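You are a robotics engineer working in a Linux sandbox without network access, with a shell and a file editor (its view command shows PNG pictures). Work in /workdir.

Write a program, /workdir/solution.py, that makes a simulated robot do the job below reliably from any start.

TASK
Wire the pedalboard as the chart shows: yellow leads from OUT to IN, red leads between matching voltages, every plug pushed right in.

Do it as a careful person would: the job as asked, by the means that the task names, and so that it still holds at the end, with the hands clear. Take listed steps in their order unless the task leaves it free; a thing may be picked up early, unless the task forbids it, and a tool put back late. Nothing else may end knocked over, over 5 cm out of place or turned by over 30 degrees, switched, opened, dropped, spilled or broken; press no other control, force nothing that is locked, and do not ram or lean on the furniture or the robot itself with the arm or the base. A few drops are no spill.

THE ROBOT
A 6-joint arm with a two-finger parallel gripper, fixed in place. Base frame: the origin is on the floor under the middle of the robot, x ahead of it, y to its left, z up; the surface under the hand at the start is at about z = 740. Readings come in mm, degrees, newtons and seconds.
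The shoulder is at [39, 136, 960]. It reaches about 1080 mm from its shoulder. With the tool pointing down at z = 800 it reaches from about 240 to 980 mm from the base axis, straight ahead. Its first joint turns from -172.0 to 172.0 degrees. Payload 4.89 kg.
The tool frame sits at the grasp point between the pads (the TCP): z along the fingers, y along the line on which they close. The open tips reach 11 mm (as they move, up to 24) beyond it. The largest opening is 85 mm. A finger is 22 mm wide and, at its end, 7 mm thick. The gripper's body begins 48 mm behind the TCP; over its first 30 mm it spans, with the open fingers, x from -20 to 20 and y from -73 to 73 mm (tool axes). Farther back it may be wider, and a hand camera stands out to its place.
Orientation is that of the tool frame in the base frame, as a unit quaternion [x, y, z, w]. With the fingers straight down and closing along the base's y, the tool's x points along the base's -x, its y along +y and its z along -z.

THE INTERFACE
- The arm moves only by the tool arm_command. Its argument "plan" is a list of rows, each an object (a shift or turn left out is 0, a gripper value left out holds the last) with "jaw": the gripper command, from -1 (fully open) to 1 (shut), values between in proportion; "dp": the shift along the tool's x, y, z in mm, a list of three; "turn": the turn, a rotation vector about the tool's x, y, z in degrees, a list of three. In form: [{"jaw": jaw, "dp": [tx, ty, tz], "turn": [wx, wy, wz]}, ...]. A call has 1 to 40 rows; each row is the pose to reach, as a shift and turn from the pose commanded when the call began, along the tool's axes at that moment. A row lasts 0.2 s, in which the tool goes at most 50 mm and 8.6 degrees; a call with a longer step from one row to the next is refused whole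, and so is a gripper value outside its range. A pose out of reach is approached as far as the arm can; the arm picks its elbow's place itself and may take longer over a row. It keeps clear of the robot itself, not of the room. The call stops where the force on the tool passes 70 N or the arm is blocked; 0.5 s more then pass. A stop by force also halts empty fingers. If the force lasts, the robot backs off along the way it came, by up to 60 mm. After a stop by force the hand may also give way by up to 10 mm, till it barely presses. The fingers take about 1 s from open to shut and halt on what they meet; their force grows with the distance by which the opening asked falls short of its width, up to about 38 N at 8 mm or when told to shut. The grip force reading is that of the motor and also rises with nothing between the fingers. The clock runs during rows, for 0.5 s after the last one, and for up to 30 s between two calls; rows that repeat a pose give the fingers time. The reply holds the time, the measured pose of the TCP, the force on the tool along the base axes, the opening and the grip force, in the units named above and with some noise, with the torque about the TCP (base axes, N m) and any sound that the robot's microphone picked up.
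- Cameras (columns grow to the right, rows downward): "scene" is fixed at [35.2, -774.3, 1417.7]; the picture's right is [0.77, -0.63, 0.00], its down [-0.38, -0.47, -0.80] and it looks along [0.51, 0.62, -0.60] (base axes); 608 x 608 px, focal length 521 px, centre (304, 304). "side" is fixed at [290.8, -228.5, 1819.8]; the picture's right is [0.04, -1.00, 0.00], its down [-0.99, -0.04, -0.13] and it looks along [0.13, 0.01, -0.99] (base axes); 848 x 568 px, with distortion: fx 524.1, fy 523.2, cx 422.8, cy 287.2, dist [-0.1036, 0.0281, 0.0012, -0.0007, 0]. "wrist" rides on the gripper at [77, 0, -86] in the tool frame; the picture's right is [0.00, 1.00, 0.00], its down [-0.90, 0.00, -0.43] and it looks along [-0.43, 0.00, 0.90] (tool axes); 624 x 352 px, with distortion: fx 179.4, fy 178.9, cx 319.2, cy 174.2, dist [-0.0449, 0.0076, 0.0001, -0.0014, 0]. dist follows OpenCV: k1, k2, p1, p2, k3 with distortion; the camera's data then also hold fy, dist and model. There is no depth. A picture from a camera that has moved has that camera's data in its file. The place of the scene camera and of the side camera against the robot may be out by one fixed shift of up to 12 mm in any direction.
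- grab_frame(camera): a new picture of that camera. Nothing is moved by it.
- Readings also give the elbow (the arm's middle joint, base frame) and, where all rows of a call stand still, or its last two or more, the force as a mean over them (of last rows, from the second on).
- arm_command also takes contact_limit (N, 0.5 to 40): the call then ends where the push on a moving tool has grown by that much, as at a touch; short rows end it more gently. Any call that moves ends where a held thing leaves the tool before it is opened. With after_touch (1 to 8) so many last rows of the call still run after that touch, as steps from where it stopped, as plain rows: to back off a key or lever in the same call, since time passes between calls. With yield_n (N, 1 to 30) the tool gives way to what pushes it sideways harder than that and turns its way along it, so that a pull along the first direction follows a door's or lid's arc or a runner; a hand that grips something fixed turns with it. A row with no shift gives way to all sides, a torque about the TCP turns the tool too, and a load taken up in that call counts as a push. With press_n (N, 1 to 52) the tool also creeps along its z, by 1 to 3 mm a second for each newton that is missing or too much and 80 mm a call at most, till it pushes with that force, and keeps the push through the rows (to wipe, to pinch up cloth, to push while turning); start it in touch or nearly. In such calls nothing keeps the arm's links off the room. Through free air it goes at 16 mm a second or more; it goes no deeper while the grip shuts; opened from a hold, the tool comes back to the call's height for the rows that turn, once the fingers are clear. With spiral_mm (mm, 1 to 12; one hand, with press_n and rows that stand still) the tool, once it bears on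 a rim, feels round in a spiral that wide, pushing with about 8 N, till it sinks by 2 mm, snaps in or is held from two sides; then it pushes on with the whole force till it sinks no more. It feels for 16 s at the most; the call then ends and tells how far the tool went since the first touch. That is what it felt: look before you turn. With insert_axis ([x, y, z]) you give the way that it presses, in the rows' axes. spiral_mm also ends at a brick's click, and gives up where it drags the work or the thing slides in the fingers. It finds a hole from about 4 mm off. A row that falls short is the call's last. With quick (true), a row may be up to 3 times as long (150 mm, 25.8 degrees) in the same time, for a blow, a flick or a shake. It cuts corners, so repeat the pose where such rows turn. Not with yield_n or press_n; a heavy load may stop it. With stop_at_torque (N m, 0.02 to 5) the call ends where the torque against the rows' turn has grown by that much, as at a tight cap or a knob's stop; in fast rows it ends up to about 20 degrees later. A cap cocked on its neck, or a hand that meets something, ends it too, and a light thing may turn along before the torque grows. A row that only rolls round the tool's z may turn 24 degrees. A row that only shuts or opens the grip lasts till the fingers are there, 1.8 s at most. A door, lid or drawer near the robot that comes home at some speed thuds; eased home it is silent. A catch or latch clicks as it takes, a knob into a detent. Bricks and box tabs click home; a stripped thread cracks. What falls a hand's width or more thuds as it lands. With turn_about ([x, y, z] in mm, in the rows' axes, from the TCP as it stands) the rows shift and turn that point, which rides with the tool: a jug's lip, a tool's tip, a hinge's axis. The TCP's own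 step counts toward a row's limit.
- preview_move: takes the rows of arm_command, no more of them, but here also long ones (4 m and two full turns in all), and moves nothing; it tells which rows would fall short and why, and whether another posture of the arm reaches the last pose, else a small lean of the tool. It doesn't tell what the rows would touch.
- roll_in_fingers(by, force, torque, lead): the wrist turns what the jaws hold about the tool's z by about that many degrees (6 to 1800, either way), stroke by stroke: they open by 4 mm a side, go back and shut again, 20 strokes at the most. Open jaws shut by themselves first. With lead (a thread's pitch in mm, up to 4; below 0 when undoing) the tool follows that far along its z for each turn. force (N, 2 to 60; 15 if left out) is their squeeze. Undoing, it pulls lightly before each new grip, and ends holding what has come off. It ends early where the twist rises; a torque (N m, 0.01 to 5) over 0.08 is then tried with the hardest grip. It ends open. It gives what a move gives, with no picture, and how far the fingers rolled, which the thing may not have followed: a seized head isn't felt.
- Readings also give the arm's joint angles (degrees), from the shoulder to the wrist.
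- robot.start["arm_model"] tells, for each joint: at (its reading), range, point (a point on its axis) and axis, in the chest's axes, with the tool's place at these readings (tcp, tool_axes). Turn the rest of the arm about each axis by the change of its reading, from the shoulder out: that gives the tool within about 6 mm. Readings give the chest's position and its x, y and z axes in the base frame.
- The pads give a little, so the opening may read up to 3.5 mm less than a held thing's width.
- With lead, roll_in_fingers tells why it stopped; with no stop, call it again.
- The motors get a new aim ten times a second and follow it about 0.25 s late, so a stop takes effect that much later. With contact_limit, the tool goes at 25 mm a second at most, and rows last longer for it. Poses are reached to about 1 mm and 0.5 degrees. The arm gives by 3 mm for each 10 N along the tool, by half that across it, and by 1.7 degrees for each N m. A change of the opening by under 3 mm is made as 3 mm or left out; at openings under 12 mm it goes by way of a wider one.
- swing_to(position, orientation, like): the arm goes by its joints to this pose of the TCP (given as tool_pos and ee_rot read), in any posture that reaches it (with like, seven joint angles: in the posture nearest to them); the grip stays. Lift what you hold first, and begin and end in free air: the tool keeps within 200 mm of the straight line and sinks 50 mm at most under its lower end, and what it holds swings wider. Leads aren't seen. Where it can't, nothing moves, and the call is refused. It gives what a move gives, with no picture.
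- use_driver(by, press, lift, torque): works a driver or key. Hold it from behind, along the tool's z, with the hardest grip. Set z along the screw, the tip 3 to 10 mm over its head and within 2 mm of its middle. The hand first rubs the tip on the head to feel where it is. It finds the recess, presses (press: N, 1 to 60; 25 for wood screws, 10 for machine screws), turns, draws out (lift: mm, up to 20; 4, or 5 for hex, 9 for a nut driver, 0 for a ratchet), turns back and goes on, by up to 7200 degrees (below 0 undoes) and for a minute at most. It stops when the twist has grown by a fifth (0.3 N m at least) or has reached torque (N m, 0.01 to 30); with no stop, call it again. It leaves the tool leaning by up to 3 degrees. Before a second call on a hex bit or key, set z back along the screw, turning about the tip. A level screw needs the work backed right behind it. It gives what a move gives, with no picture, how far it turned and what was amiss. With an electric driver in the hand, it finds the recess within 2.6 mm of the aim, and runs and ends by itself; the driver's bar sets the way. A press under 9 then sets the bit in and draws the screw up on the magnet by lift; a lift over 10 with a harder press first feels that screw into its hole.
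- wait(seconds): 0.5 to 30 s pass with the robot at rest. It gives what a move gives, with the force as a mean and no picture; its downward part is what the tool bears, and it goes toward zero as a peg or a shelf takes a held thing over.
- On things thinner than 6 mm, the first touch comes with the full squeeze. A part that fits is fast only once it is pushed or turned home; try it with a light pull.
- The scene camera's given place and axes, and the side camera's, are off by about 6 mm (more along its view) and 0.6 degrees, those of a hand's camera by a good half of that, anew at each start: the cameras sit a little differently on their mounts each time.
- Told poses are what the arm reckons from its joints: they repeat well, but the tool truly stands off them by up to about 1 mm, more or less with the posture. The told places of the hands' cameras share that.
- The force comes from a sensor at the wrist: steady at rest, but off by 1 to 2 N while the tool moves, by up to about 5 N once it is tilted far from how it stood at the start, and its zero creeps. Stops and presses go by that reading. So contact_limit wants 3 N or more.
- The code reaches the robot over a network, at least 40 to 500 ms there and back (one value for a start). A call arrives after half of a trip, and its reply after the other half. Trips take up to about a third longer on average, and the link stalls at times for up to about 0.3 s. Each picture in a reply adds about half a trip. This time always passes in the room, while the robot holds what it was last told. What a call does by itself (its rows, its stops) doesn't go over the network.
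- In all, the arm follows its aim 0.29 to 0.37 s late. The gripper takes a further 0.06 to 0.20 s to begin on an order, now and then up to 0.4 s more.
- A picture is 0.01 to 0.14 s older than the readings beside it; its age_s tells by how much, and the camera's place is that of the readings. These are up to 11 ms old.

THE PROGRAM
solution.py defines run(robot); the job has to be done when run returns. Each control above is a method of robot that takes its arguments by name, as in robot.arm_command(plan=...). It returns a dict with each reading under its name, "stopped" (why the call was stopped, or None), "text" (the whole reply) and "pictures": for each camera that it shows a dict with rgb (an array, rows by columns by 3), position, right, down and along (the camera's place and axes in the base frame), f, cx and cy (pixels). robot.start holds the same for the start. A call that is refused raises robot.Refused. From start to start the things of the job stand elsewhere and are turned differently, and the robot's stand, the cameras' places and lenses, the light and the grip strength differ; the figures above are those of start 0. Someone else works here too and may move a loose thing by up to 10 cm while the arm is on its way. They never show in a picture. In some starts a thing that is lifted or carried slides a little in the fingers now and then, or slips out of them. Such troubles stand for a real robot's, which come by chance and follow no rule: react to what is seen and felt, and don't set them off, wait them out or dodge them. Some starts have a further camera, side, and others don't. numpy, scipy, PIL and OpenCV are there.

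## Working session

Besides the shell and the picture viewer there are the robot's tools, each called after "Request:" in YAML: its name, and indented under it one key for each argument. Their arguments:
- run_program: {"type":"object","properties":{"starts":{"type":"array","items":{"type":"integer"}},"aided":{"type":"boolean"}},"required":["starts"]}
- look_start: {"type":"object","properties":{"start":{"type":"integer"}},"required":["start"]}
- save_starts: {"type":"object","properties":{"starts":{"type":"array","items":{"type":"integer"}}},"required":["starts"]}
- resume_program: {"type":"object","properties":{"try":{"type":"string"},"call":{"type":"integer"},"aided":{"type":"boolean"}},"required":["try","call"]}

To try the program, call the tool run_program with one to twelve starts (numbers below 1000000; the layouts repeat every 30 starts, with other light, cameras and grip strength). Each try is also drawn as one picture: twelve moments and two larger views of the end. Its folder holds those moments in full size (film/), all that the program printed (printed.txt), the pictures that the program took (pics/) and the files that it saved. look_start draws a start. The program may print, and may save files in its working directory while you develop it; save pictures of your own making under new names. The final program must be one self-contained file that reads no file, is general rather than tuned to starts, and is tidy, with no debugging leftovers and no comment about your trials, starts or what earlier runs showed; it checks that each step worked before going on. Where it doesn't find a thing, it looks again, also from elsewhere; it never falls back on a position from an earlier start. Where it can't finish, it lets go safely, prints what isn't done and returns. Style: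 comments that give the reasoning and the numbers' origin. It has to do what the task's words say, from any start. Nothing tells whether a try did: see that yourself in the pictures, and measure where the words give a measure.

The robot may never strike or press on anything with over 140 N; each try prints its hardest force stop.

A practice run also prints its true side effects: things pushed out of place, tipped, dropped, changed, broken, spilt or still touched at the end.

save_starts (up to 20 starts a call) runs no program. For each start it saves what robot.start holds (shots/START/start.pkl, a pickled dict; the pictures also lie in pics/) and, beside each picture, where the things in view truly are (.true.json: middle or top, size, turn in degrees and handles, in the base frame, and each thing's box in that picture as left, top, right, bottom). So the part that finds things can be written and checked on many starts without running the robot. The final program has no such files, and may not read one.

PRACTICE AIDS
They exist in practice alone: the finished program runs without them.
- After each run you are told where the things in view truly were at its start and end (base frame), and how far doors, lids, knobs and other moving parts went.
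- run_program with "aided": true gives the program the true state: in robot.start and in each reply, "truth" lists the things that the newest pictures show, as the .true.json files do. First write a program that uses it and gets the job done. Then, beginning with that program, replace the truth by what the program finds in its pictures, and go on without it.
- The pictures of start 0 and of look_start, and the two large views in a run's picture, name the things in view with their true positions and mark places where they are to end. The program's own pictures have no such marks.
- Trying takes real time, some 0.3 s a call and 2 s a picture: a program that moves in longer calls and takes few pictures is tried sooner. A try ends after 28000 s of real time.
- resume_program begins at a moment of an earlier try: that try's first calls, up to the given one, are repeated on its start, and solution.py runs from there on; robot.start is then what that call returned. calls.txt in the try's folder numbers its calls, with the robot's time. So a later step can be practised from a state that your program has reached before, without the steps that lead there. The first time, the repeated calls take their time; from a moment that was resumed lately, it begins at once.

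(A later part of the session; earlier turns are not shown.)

View /workdir/v/a.jpg

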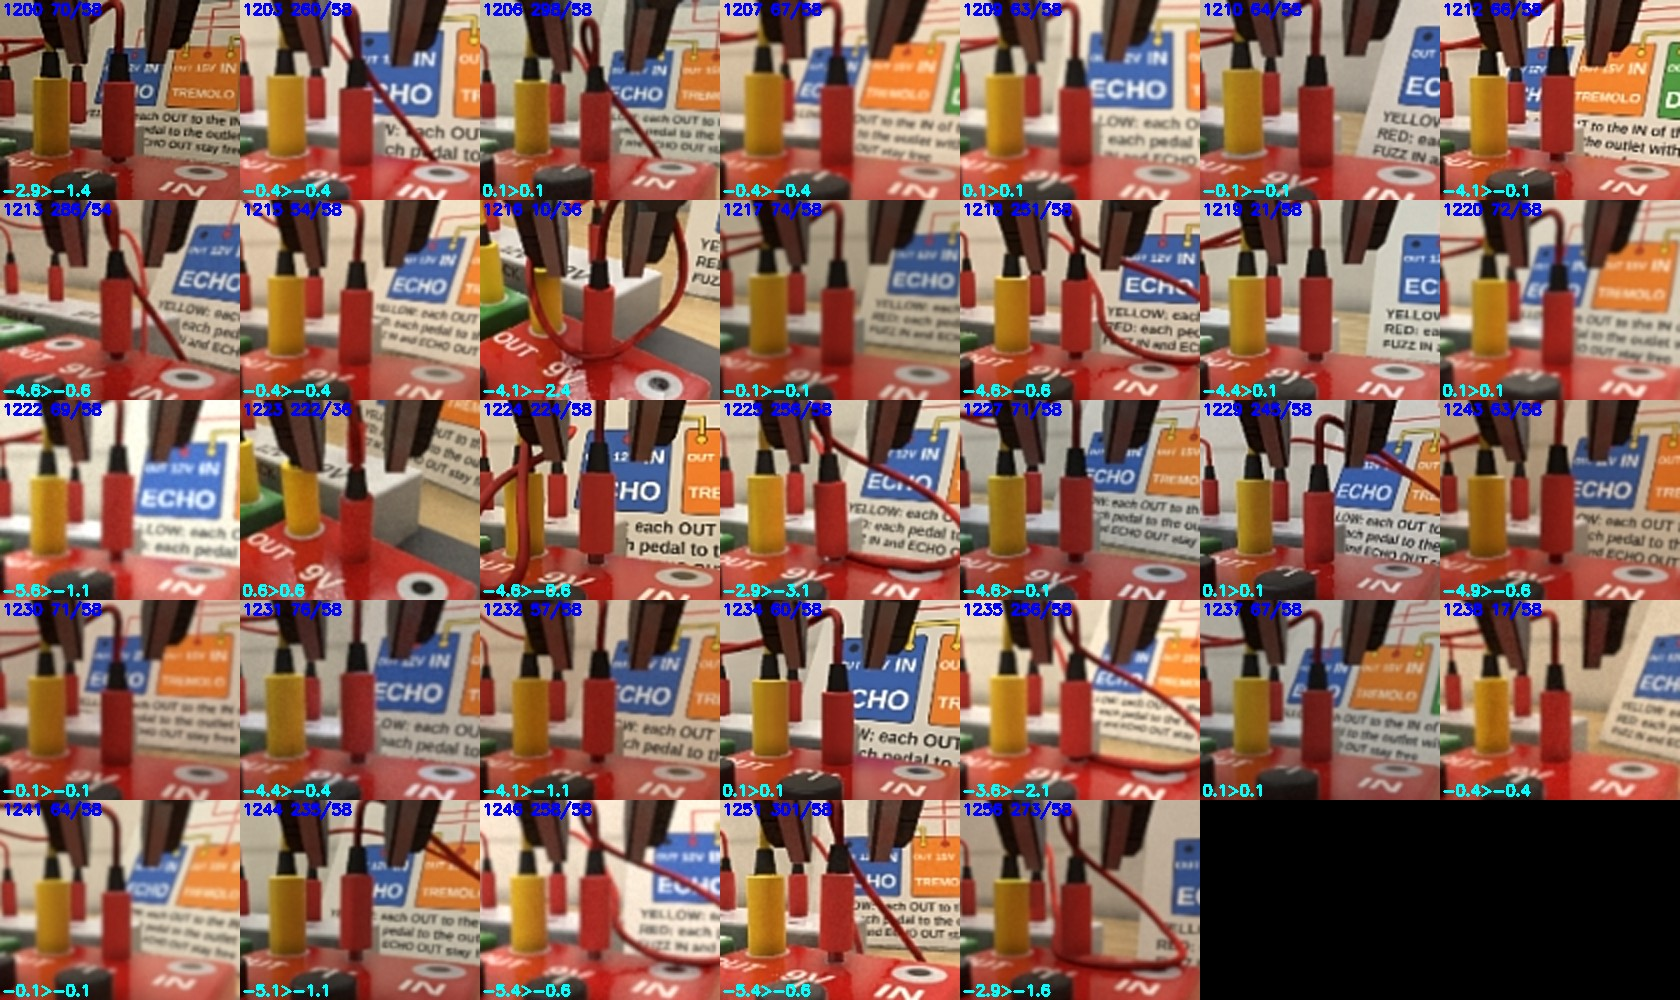

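```bash
cd /workdir && python3 t45.py 'TREMOLO DC' 033,035,038
```

```text
(1000, 1680, 3)
```

View /workdir/v/a.jpg

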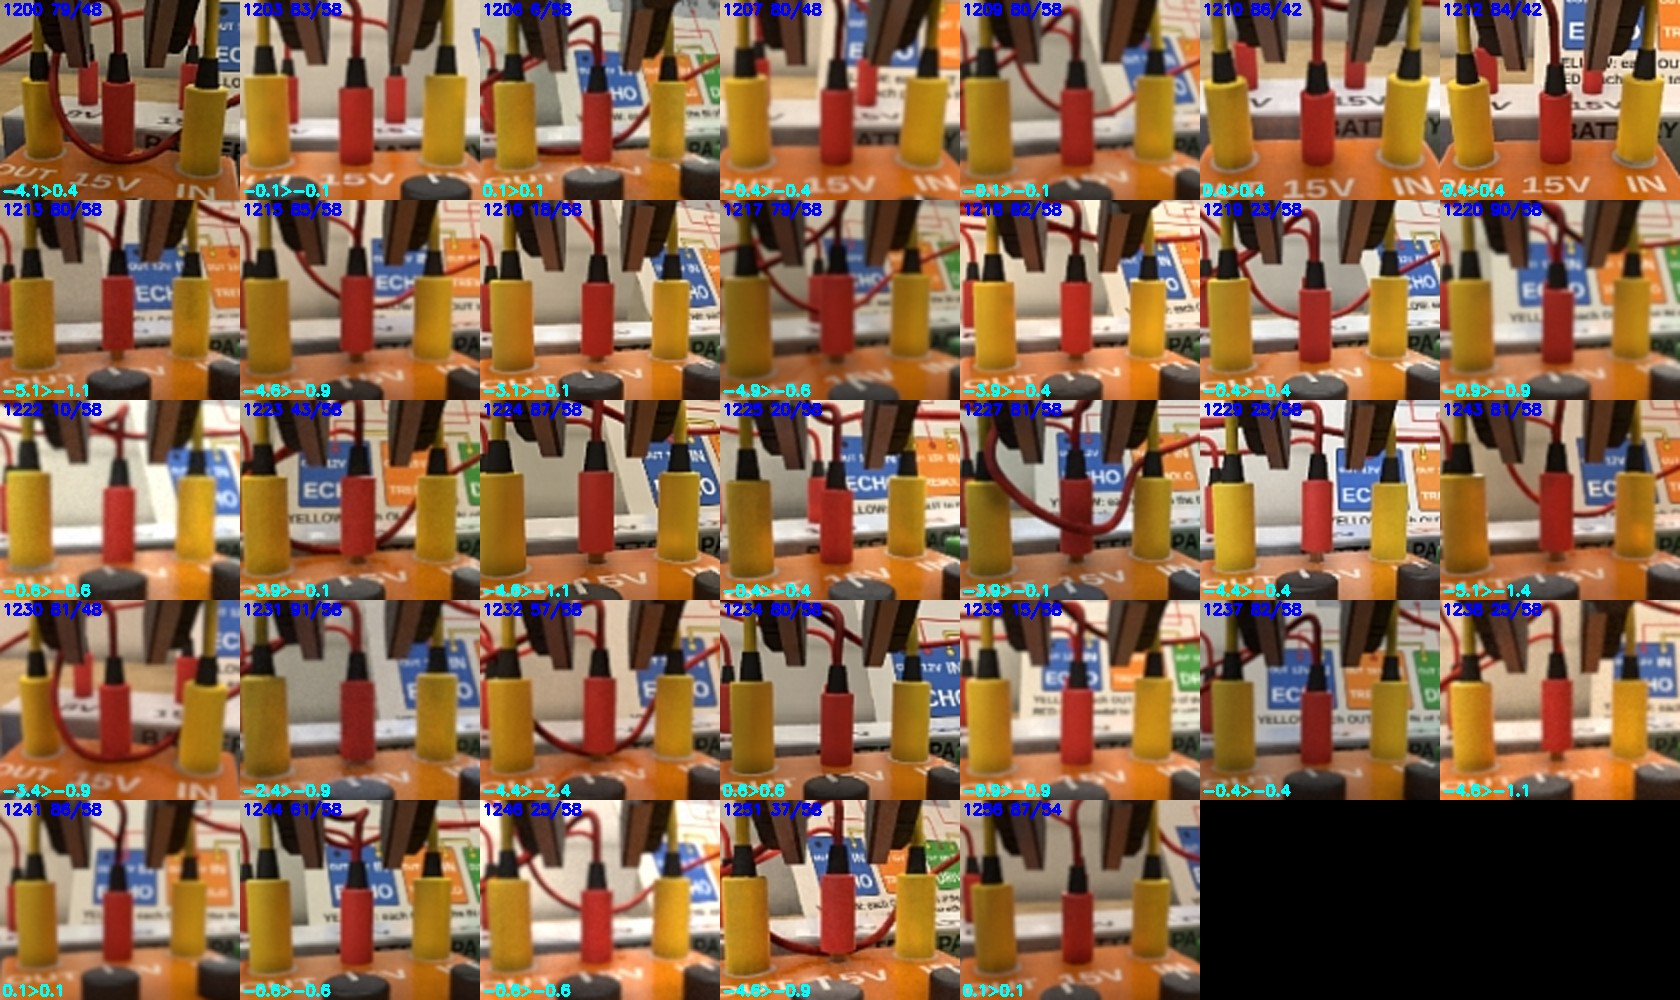

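```bash
cd /workdir && wc -l src/*.py && cat src/50_job.py
```

```text
   108 src/00_head.py
   212 src/10_board.py
   339 src/20_plugs.py
   243 src/30_model.py
   342 src/35_plan.py
   108 src/40_arm.py
   901 src/50_job.py
    35 src/dev.py
  2288 total
# ---------------------------------------------------------------------------------------------
# Looking for things.
# ---------------------------------------------------------------------------------------------
# From 15 N on a cord drags the board. The force reading drifts by up to 5 N as the hand tilts.
TUG = 7.0               # N; the cord of a held plug has caught
SNAG = 12.0             # N; the hand has run into a cord


class Lookout:
    """Moves the arm about and finds the board and the plugs."""

    def __init__(self, robot):
        self.arm = Arm(robot)
        self.room = None
        self.held = None        # the plug between the fingers, in the tool frame
        self.started = set()    # sockets in which a plug was left standing, not yet right in
        self.loose = []         # the free plugs that were last seen on the table
        self.free_ends = {}     # socket of a lead that is half plugged in: where its other plug was left
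        self.scans = []         # views of the table, the newest last
        self.put = None         # the plug that was last put down, and a bonus for taking it again

    def check(self, whole):
        """After a move: it has to have run to its end, and the plug has to be held still."""
        if self.held and self.arm.width < 2 * self.held.kind.radius - 4:
            self.held = None
            raise Setback('the plug slipped out of the fingers')
        if not whole:
            raise Setback(f'a move ended early ({self.arm.reading["stopped"]})')

    def move(self, *poses, **options):
        self.check(self.arm.move(*poses, **options))

    def travel(self, goal, anchor=None, hang=0.0, skip=(), via=(), settle=1):
        self.arm.resync()
        start, load = self.arm.pose, self.held and Load(self.held, anchor, hang)
        corners = plan_route(self.room, start, goal, max(self.arm.opening, 12.0), load, skip, via)
        if not corners:
            raise Setback('no free route')
        # Each corner is given twice, for the arm to catch up; a hanging plug wants a gentle pace.
        way = [start, *[corner for corner in corners[:-1] for _ in range(2)], *[goal] * (1 + settle)]
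        positions, rots = interpolate(way, 30.0 if self.held else 45.0)
        # Among loops of cord the hand feels its way.
        among = self.room.tangle(positions, rots) > 0
        among |= np.append(self.room.tangle(*start) > 0, among[:-1])
        for rows in np.split(np.arange(len(among)), np.flatnonzero(np.diff(among)) + 1):
            if not among[rows[0]]:
                self.check(self.arm.follow(positions[rows], rots[rows]))
            elif not self.arm.follow(positions[rows], rots[rows], contact_limit=SNAG):
                self.retrace(way)
                if not self.held:
                    self.work_free()
                raise Setback('the hand has run into a cord')

    def retrace(self, way):
        """From where the tool has stopped on a way, back to its beginning."""
        positions, rots = interpolate([way[0], *way], 20.0)
        here = np.argmin(np.linalg.norm(positions - self.arm.pose[0], axis=1)
                         + 50 * np.linalg.norm(rots - self.arm.pose[1], axis=(1, 2)))
        self.move(*list(zip(positions, rots))[here::-1], settle=1)

    def work_free(self):
        """Takes the empty hand up out of the loops of cord. One that lies over the camera holds it
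        down; then the hand slips out sideways first, best with the fingers leading."""
        arm, room, held_down = self.arm, self.room, False
        start = arm.pose
        if room.tangle(*start) <= 0:
            return
        for reach, turn in ((0, 0), (100, 180), (70, 90), (70, 270), (100, 135), (100, 225), (70, 0)):
            low = shifted(start, -0.15 * reach * UP)
            out = shifted(low, reach * (heading(hand_angles(*start)[0] + turn) + 0.3 * UP))
            way = [start, low, out, shifted(out, max(room.board.origin[2] + 190 - out[0][2], 0.0) * UP)]
            if np.isfinite(route_cost(room, way, arm.opening)):
                log('FREE', reach, turn)  # DEV
                if arm.move(*way[1:], step=20.0, contact_limit=TUG):
                    return
                self.retrace(way)
                held_down = True
        if held_down:
            raise Caught('the hand is caught in a cord')

    def back_off(self, *shifts):
        """Moves the empty hand away from what it has let go of, without tearing at any cord."""
        start = self.arm.pose
        way = [shifted(start, shift) for shift in shifts]
        if not self.arm.move(*way, step=20.0, contact_limit=TUG):
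            self.work_free()

    def look_at(self, target, distance, wish, earlier=()):
        """The view that scores most by wish(sights), at least 25 degrees off the earlier views."""
        def score(sights):
            same = [sights @ unit(target - view.position) > np.cos(np.radians(25)) for view in earlier]
            return wish(sights) - 5.0 * np.sum(same, 0)

        pose = plan_view(self.room, target, distance, self.arm.opening, self.arm.pose, score)
        if pose is None:
            raise Setback('no viewpoint')
        self.travel(pose)
        return self.arm.look()

    def look_down_at(self, target, distance, earlier=()):
        return self.look_at(target, distance, lambda sights: -3 * sights[:, 2], earlier)

    def look_across(self, plug, earlier):
        """A close view from the side that adds most to an earlier view of the plug."""
        before = unit(plug.middle - earlier.position)
        return self.look_at(plug.middle, 150.0, lambda sights: 1.5 * np.abs(np.cross(sights, plug.axis) @ before),
                            [earlier])

    def locate_board(self):
        """Finds the board and the chart, and calibrates the hand camera on the board's sockets."""
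        arm = self.arm
        views = [arm.view(picture, camera) for camera, picture in arm.robot.start['pictures'].items()]
        lookouts = [(np.array([480.0, y, 1100.0]), hand_rotation(180.0, -20.0)) for y in (-100, 150, -350)]
        for lookout in lookouts:
            board, quality = find_board(views)
            if quality > 0.55:
                self.room = Room(board, find_chart(views, board)[0])
                close = []
                # From the front, the right, steeply and the left: u, v, distance, azimuth, pitch.
                for u, v, distance, azimuth, pitch in ((0, 20, 230, 180, 10), (70, 10, 190, 115, 25),
                                                       (0, 10, 175, 180, -25), (-70, 10, 190, 245, 25)):
                    pose = viewpoint(board.to_base([u, v, 0]), distance, board.facing + azimuth, pitch)
                    with suppress(Setback):
                        self.travel(pose)
                        close.append(arm.look())
                board, correction, sightings, misfit = calibrate(close, board)
                log('CAL', board.origin.round(1), round(board.facing, 1), correction.round(1), sightings, round(misfit, 2))  # DEV
                if sightings >= 20 and misfit < 0.4:
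                    self.room.board, arm.correction = board, correction
                    arm.gains = white_balance(close, board)
                    return
            arm.shift(max(1100.0 - arm.pose[0][2], 0.0) * UP)
            arm.move(lookout, settle=1)
            views = [arm.look(), arm.look('scene')]
        raise Setback('the pedalboard was not found')

    def relocate_board(self):
        """Follows a board that has been pushed, by the jacks at its two ends, which stay open."""
        room, ends = self.room, ('ECHO OUT', 'FUZZ IN')
        views = [self.look_down_at(room.board.socket(name), 260.0) for name in ends]
        x, y, z = room.board.origin
        span = np.arange(-120.0, 121.0, 12.0)
        rough = find_pattern(views, board_pattern(), z, x + span, y + span, room.board.facing + span[::2] / 5)[0]
        names = [name for name in SOCKETS if name not in room.seated and name not in self.started]
        sightings = [(name, pixel, view) for view in views
                     for name, pixel in spot_sockets(view, rough, names, 8).items()]
        if not sightings or np.ptp([SOCKETS[name][0] for name, _, _ in sightings]) < 150:
            return

        def misfit(values):
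            board = Frame([*values[:2], z], values[2])
            return np.concatenate([view.project(board.socket(name)) - pixel for name, pixel, view in sightings])

        x, y, facing = least_squares(misfit, [*rough.origin[:2], rough.facing], loss='soft_l1', f_scale=0.5).x
        board = Frame([x, y, z], facing)
        log('BOARD AT', (board.origin - room.board.origin).round(1), round(facing - room.board.facing, 2), len(sightings), (rough.origin - board.origin).round(1))  # DEV
        if max(np.linalg.norm(board.socket(name) - room.board.socket(name)) for name in ends) > 1.5:
            room.board = board

    def scan_table(self, kind, u, v):
        """Looks down at this part of the table: {each plug that lies there: its views}."""
        board, height = self.room.board, kind.radius - BOARD_HEIGHT
        view = self.look_down_at(board.to_base([u, v, height]), 240.0)
        self.scans = [*self.scans[-7:], view]
        points = board.to_base(box_points((u - 190, v - 190, height), (u + 190, v + 190, height), 2.5))
        points = points[self.room.distance(points) > 3]
        plugs = [plug for plug in find_plugs([view], kind, points, True) if self.in_plain_sight(view, plug)]
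        log('SCAN', kind.colour, round(u), round(v), [show(self.room, p) for p in plugs])  # DEV
        return {plug: [view] for plug in plugs}

    def in_plain_sight(self, view, plug):
        """False for what is seen on the board or the chart, and only seems to lie on the table."""
        line = plug.middle + np.linspace(0.03, 0.9, 40)[:, None] * (view.position - plug.middle)
        return self.room.distance(line).min() > 0

    def scan_board(self, kind, u, v):
        """The same for a part of the board, where a plug may lie or lean any way, so it takes two views."""
        room, views = self.room, []
        for _ in range(2):
            views.append(self.look_down_at(room.board.to_base([u, v, 10]), 235.0, views))
        points = room.board.to_base(box_points((u - 120, v - 120, -58), (u + 120, v + 120, 60), 3.5))
        points = points[blob_response(views, kind, points) > 0.2]
        plugs = [plug for plug in find_plugs(views, kind, points[room.distance(points) > 3], False, 4)
                 if room.distance(plug.middle[None])[0] > 2
                 and all(np.linalg.norm((plug.middle - room.board.socket(name))[:2]) > 11 for name in room.seated)]
        log('BOARD', kind.colour, round(u), round(v), [show(room, p) for p in plugs])  # DEV
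        return {plug: views for plug in plugs}

    def scan(self, kind, u, v):
        return (self.scan_board if abs(u) < 215 and abs(v) < 110 else self.scan_table)(kind, u, v)

    def find_lead(self, kind, name, count):
        """Of count leads that are not plugged in anywhere, the plug that is easiest to take to
        this socket, and its views."""
        side = 1 if kind is YELLOW else -1
        places = [(side * 340, -40), (side * 340, 130), (side * 520, 30), (side * 130, 0), (-side * 130, 0), (0, 0),
                  (side * 110, -170), (-side * 110, -170), (side * 150, 200), (-side * 150, 200),
                  (-side * 340, -40), (-side * 340, 130)]
        known = [plug.middle for plug in self.loose if plug.kind is kind]
        last, bonus = self.put if self.put and self.put[0].kind is kind else (None, 0.0)
        recent = ([last.middle] if last else []) + ([np.mean(known, 0)] if known else [])
        found = {}
        for index, place in enumerate([*(self.room.board.to_local(point)[:2] for point in recent), *places]):
            with suppress(Setback):
                found.update({plug: views for plug, views in self.scan(kind, *place).items() if plug.quality > 0.65
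                              and all(apart(plug, other) for other in [*found, *self.free_ends.values()])})
            if len(found) >= 2 * count or (found and index > len(recent)):
                self.loose, choices = list(found), {}
                for plug, views in found.items():
                    grasp = plan_grasp(self.room, plug, name, self.others(plug), views)
                    # The rearmost red ones go first, which clears the table where free ends are laid.
                    rear = 0.03 * self.room.board.to_local(plug.middle)[1] * (kind is RED)
                    if grasp:
                        choices[plug] = grasp.score + 25 * min(plug.quality, 1.0) + rear + 50 * grasp.direct
                    elif index and (plan_spreading(self.room, plug, self.others(plug), views)
                                    or plan_sliding(self.room, plug, self.others(plug))):
                        choices[plug] = min(self.room.distance(plug.middle[None])[0], 40.0) - 200
                if choices and last:
                    nearest = min(found, key=lambda plug: np.linalg.norm(plug.middle - last.middle))
                    if nearest in choices and np.linalg.norm(nearest.middle - last.middle) < 50:
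                        choices[nearest] += bonus
                if choices:
                    plug = max(choices, key=choices.get)
                    return plug, found[plug]
        raise Setback(f'no free {kind.colour} lead was found')

    def find_free_end(self, first, second):
        """The other plug of the lead that is in the first socket, and its views."""
        room, kind = self.room, self.room.seated[first]
        guess = self.free_ends.get(first) or room.plug_in(second, kind).moved(20 * UP)
        anchor = room.plug_in(first, kind).tail
        u, v = SOCKETS[first]
        around = [(u, 0), (u - 90, 30), (u + 90, 30), (np.copysign(300, u), 0), (u, 190), (u, -170)]
        for place in [room.board.to_local(guess.middle)[:2], *around]:
            found = {}
            with suppress(Setback):
                found = self.scan(kind, *place)

            def doubt(plug):
                # Leads that haven't been used lie where they lay.
                old = any(not apart(plug, other) and plug.axis @ other.axis > 0.9 for other in self.loose)
                return (min(np.linalg.norm(plug.middle - guess.middle), 100) + 20 * (1 - plug.axis @ guess.axis)
                        + 150 * old + 70 * any(paired(plug, other) for other in found)
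                        + 150 * max(0.8 - plug.quality, 0))

            near = [plug for plug in found if np.linalg.norm(plug.tail - anchor) < kind.cord and doubt(plug) < 150]
            if near:
                plug = self.free_ends[first] = min(near, key=doubt)
                self.loose = [other for other in found if other is not plug] or self.loose
< truncated lines 260-621 >
...     # s; the job takes a third of this
LOOSE = PROUD + 1.5     # from farther off, a plug's height is measured less well


class Job(Handler):
    def take_lead(self, kind, name, count):
        """Takes a plug of a free lead, after laying the lead nearer if it is out of easy reach."""
        for _ in range(3):
            plug, direct = self.pick(*self.find_lead(kind, name, count), name)
            partners = [other for other in self.loose if paired(plug, other)]
            if len(partners) == 1:
                self.loose.remove(partners[0])
            if direct:
                self.put = None
                return
            self.put_down(name, 15.0)
        raise Setback(f'no {kind.colour} plug can be taken the right way round')

    def lead_along(self, way, first, name, lean):
        """Takes a lead's second plug along a way to its socket and plugs it in, or else takes it back."""
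        try:
            for pose in way[1:]:        # leg by leg, as the force reading drifts with the hand's tilt
                self.move(pose, step=20.0, contact_limit=TUG)
            self.move(way[-1], settle=2)
            self.check_hold()
            self.plug_in(name, lean)
        except Setback:
            if self.held:
                self.retrace([shifted(way[0], 3 * UP), *way[1:]])
                self.free_ends[first] = self.held.to_base(self.arm.measured)
                self.let_go()
            raise

    # ----------------------------------------------------------------------------- patch leads
    def find_partner(self, view):
        """The other plug of the patch lead that is held upright. It hangs beside it, pin down."""
        held, rot = self.held.to_base(self.arm.measured), self.arm.measured[1]
        # The cord keeps it 20 to 45 mm to the side; what is farther off stands in the next pedal.
        places = grid(np.arange(-55, 56, 2.5), np.arange(-110, 16, 2.5))
        places = places[np.abs(places[:, 0]) > 17]
        points = held.middle - 8 * unit(rot[:, 0] * (1, 1, 0)) + places[:, :1] * rot[:, 1] + places[:, 1:] * UP
        points = points[np.argsort(-blob_response([view], YELLOW, points))[:150]]
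        tilts = np.radians(np.arange(-40, 41, 8))[:, None]
        middles, tried = np.broadcast_arrays(points[:, None], np.sin(tilts) * rot[:, 1] - np.cos(tilts) * UP)
        scores = plug_quality([view], YELLOW, middles, tried)
        best = np.unravel_index(np.argmax(scores), scores.shape)
        partner = fit_plug([view], Plug(YELLOW, middles[best], tried[best]), np.eye(3), rot[:, 1][None], 0.1)
        if partner.quality < 0.55:
            log('NO PARTNER', show(self.room, partner))  # DEV
            return None
        partner = fit_hanging(view, partner)
        log('PARTNER', ((partner.tip - held.tip) @ self.room.board.rot).round(), show(self.room, partner), true_miss(self, partner))  # DEV
        return partner

    def see_partner(self, shifts):
        """The hanging plug. The same view shows the tip of the held one, whose shift is noted."""
        view = self.check_hold()
        shifts.append(tip_shift(view, self.held.to_base(self.arm.measured)))
        partner = self.find_partner(view)
        if partner is None:
            raise Setback("the lead's other plug is not in sight")
        return partner

    def follow_tip(self, shifts):
        """The stiff cord can turn the held plug between the pads, which are 20 mm behind its face.
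        One sighting in seven is false, so it takes several to count."""
        held, shift = self.held, np.median(shifts)
        log('TIP', np.round(shifts, 1))  # DEV
        if shift > 2.0:
            pivot = held.face - 20 * held.axis
            axis = unit(held.tip + min(shift, 7.0) * axes(held.axis, CAMERA - held.tip)[:, 0] - pivot)
            self.held = Plug(YELLOW, pivot + (20 - YELLOW.barrel / 2) * axis, axis)

    def start_patch(self, pair):
        """Lets the hanging plug of a patch lead drop into its socket, then plugs in the one held.

        Set down anywhere else, the stiff cord would push it over, often in between two pedals.
        """
        arm, room, board = self.arm, self.room, self.room.board
        middle = (board.socket(pair[0]) + board.socket(pair[1])) / 2
        front = board.facing + 180.0
        self.carry_lead(upright_pose(self.held, middle + 145 * UP, self.lean_at(pair[0], front)), 4)
        shifts = [0.0]
        partner = self.see_partner(shifts).to_tool(arm.measured)
        side = np.sign(arm.measured[1] @ partner.middle @ board.u)
        name, other = pair if side > 0 else pair[::-1]
        lean = self.lean_at(name, front - 10 * side)
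        socket, aim = board.socket(other), board.socket(other) + 15 * UP
        for _ in range(8):
            rot = self.over(name, lean, 0.0)[1]
            above = (aim - rot @ partner.tip, rot)
            for _ in range(5):
                # It follows a hop better than a small step. Its swing takes ten rows to die away.
                self.move(shifted(above, 40 * UP), above, step=21.0, settle=10)
                partner = self.see_partner(shifts)
                error, partner = aim - partner.tip, partner.to_tool(arm.measured)
                if np.linalg.norm(error[:2]) < 1.3:
                    break
                above = shifted(above, error)
            self.move(shifted(arm.pose, (error[2] - 35) * UP), step=18.0, settle=3)
            view = arm.look()
            landed, held = self.find_partner(view), self.held
            self.follow_tip(shifts)
            hover = self.over(name, lean, HOVER)
            self.move((np.append(hover[0][:2], arm.pose[0][2]), hover[1]), hover, step=8.0, settle=10)
            if self.standing_in(self.check_hold(), other, YELLOW, LEANS):
                self.started.add(other)
                self.plug_in(name, lean)
                return
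            if landed:      # its tip was on the pedal, which tells its distance better than its size
                sight = landed.tip - view.position
                miss = view.position + sight * (socket[2] - view.position[2]) / sight[2] - socket
                log('MISS', (miss @ board.rot).round(1))  # DEV
                aim = aim - miss * min(0.8, 4.0 / np.linalg.norm(miss))
            self.move(shifted(arm.pose, 75 * UP), step=15.0)
            self.held = held
        raise Setback(f'the hanging plug did not drop into {other}')

    def finish_patch(self, first, name):
        """For a second plug that has not stayed in its jack."""
        arm, room, board = self.arm, self.room, self.room.board
        front = board.facing + 180.0
        plug, direct = self.pick(*self.find_free_end(first, name), name, front, (name,))
        lean = self.lean_at(name, front)
        lifted = shifted(arm.pose, max(board.origin[2] + 2 * HOVER - plug.tip[2], 5.0) * UP)
        corners = plan_route(room, lifted, self.over(name, lean, HOVER), 14.0,
                             Load(self.held, room.plug_in(first, YELLOW).tail), (name,))
        if not direct or not corners:
            raise Setback('no way from the free end to its socket')
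        self.lead_along([arm.pose, lifted, *corners], first, name, lean)

    # ----------------------------------------------------------------------------- power leads
    def start_feed(self, name, second):
        """Plugs in the held end of a power lead, and on the way lays the other on the table.

        Left to hang, that end would drop between the pedals and the pack, out of the fingers' reach.
        """
        plan = plan_laying(self.room, name, second, [*self.loose, *self.free_ends.values()], self.held)
        if plan is None:
            raise Setback('no room to lay a free end')
        laid, lean, way = plan
        log('LAY', show(self.room, laid))  # DEV
        self.carry_lead(way[0], 4)
        self.move(*way[1:], step=20.0, settle=2)
        self.check_hold()
        self.free_ends[name] = laid
        # Coming down aslant, the camera may slip under an earlier lead. The same way leads out again.
        self.plug_in(name, lean, [30 * UP, 30 * UP + way[-3][0] - way[-2][0]])

    def finish_feed(self, first, name):
        """Plugs in the free end. If it can't be taken the right way as it lies, it is turned first."""
        arm, room, board = self.arm, self.room, self.room.board
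        anchor = room.plug_in(first, RED).tail
        for _ in range(3):
            plug, direct = self.pick(*self.find_free_end(first, name), name)
            lifted = shifted(arm.pose, 60 * UP + 15 * unit((anchor - plug.tail) * (1, 1, 0)))
            lean = direct and plan_lean(room, self.held, name, azimuth_of(board.socket(name) - anchor), 75)
            hover = lean and self.over(name, lean.azimuth, HOVER)
            corners = lean and plan_carry(room, lifted, hover, Load(self.held, anchor),
                                          name not in OUTLETS and room.tangle(*hover) > 0)
            if corners:
                self.lead_along([arm.pose, lifted, *corners], first, name, lean.azimuth)
                return
            lifted = shifted(arm.pose, 30 * UP)
            way = plan_turning(room, first, name, self.loose, self.held, lifted)
            if way is None:
                break
            for pose in [lifted, *way[:-1]]:
                self.move(pose, step=20.0, contact_limit=TUG)
            self.ease_to(way[-1])
            self.free_ends[first] = self.held.to_base(arm.measured)
            log('TURNED', show(room, self.free_ends[first]))  # DEV
            self.let_go()
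        raise Setback('the free end cannot be taken the right way round')

    # ----------------------------------------------------------------------------- the whole
    def missing(self, pairs=PATCHES + FEEDS):
        return [pair for pair in pairs if not all(name in self.room.seated for name in pair)]

    def wire(self, kind, pair):
        """Does what is left to do for one pair of sockets."""
        seated = self.room.seated
        self.arm.opening = work_opening(kind)
        if not any(name in seated or name in self.started for name in pair):
            if pair[0] in self.free_ends:       # a lead that has come out again lies in the way, so it goes first
                self.put = self.free_ends.pop(pair[0]), 100.0
            self.take_lead(kind, pair[0], len(self.missing(PATCHES if kind is YELLOW else FEEDS)))
            if kind is YELLOW:
                self.start_patch(pair)
            else:
                self.start_feed(*pair)
        for name in pair:
            if name in self.started:
                self.push_standing(name, kind)
        first, second = sorted(pair, key=lambda name: name not in seated)
        if first not in seated:
            raise Setback('the lead has come out again')
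        if second not in seated:
            (self.finish_patch if kind is YELLOW else self.finish_feed)(first, second)
        self.free_ends.pop(first, None)

    def recover(self, pair):
        """After a setback: empties the hand, lifts it clear and sees whether the board has moved."""
        if self.held and not any(name in self.room.seated for name in pair):
            self.started -= set(pair)
            with suppress(Setback):
                # By its other plug, a lead that hung badly may hang well.
                self.put_down(pair[0], -70.0)
        with suppress(Setback):
            if self.arm.opening < work_opening(RED):
                self.let_go()
            self.relocate_board()

    def heights(self, view):
        """How far above their home the plugs stand that this view shows well: {socket: mm}."""
        found = {}
        for name, kind in self.room.seated.items():
            home = self.room.plug_in(name, kind)
            sight = home.middle - view.position
            plug = np.linalg.norm(sight) < 250 and unit(sight)[2] > -0.88 and self.standing_in(view, name, kind)
            if plug:
                found[name] = (plug.middle - home.middle)[2]
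        return found

    def inspect(self):
        """Looks at all plugs again, as a pull on a cord may have loosened one since it went in."""
        room, lowest = self.room, {}
        for name in list(room.seated):
            # From the free side of its row, and slanted enough to show its height.
            toward, views = unit(room.board.v * (-1 if name in OUTLETS else 1) - 1.2 * UP), []
            for _ in range(2):
                if lowest.get(name, np.inf) > LOOSE:
                    with suppress(Setback):
                        views.append(self.look_at(room.board.socket(name) + 25 * UP, 210.0,
                                                  lambda sights: 4 * sights @ toward, views))
                        for other, height in self.heights(views[-1]).items():
                            lowest[other] = min(height, lowest.get(other, np.inf))
            log('INSPECT', name, lowest.get(name), len(views))  # DEV
            if lowest.get(name, 0.0) > LOOSE:
                try:
                    self.push_standing(name, room.seated[name])
                except Setback:
                    self.let_go()
            elif name not in lowest and views and all(spot_sockets(view, room.board, [name], 2) for view in views):
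                barrel = room.board.socket(name) + np.linspace(6, 22, 5)[:, None] * UP
                if clutter(views, barrel).mean() < 0.5:
                    del room.seated[name]

    def wire_all(self):
        for _ in range(ROUNDS):
            for pair in self.missing():
                for _ in range(TRIES):
                    if self.arm.reading['time'] > PATIENCE:
                        return
                    try:
                        self.wire(YELLOW if pair in PATCHES else RED, pair)
                        break
                    except Setback as setback:
                        log('SETBACK', pair, setback)  # DEV
                        print(pair[0], setback)  # DEV
                        self.arm.look()  # DEV
                        self.recover(pair)
            self.inspect()
            if not self.missing():
                return

    def withdraw(self):
        """Takes the empty hand up and away from the work."""
        try:
            self.travel((self.room.board.to_base([0, -120, 260]), hand_rotation(180.0, 0.0)))
        except Setback:
            self.back_off(max(self.room.board.origin[2] + 200 - self.arm.pose[0][2], 0.0) * UP)


def run(robot):
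    job = Job(robot)
    try:
        job.locate_board()
    except Setback as setback:
        print(f'Nothing is wired: {setback}.')
        return
    try:
        job.wire_all()
        job.withdraw()
    except (Caught, Setback) as trouble:
        print(f'Stopped: {trouble}.')
    job.arm.look()  # DEV
    for first, second in job.missing():
        print(f'Not done: the lead between {first} and {second}.')
    if not job.missing():
        print('All seven leads are plugged in.')
```

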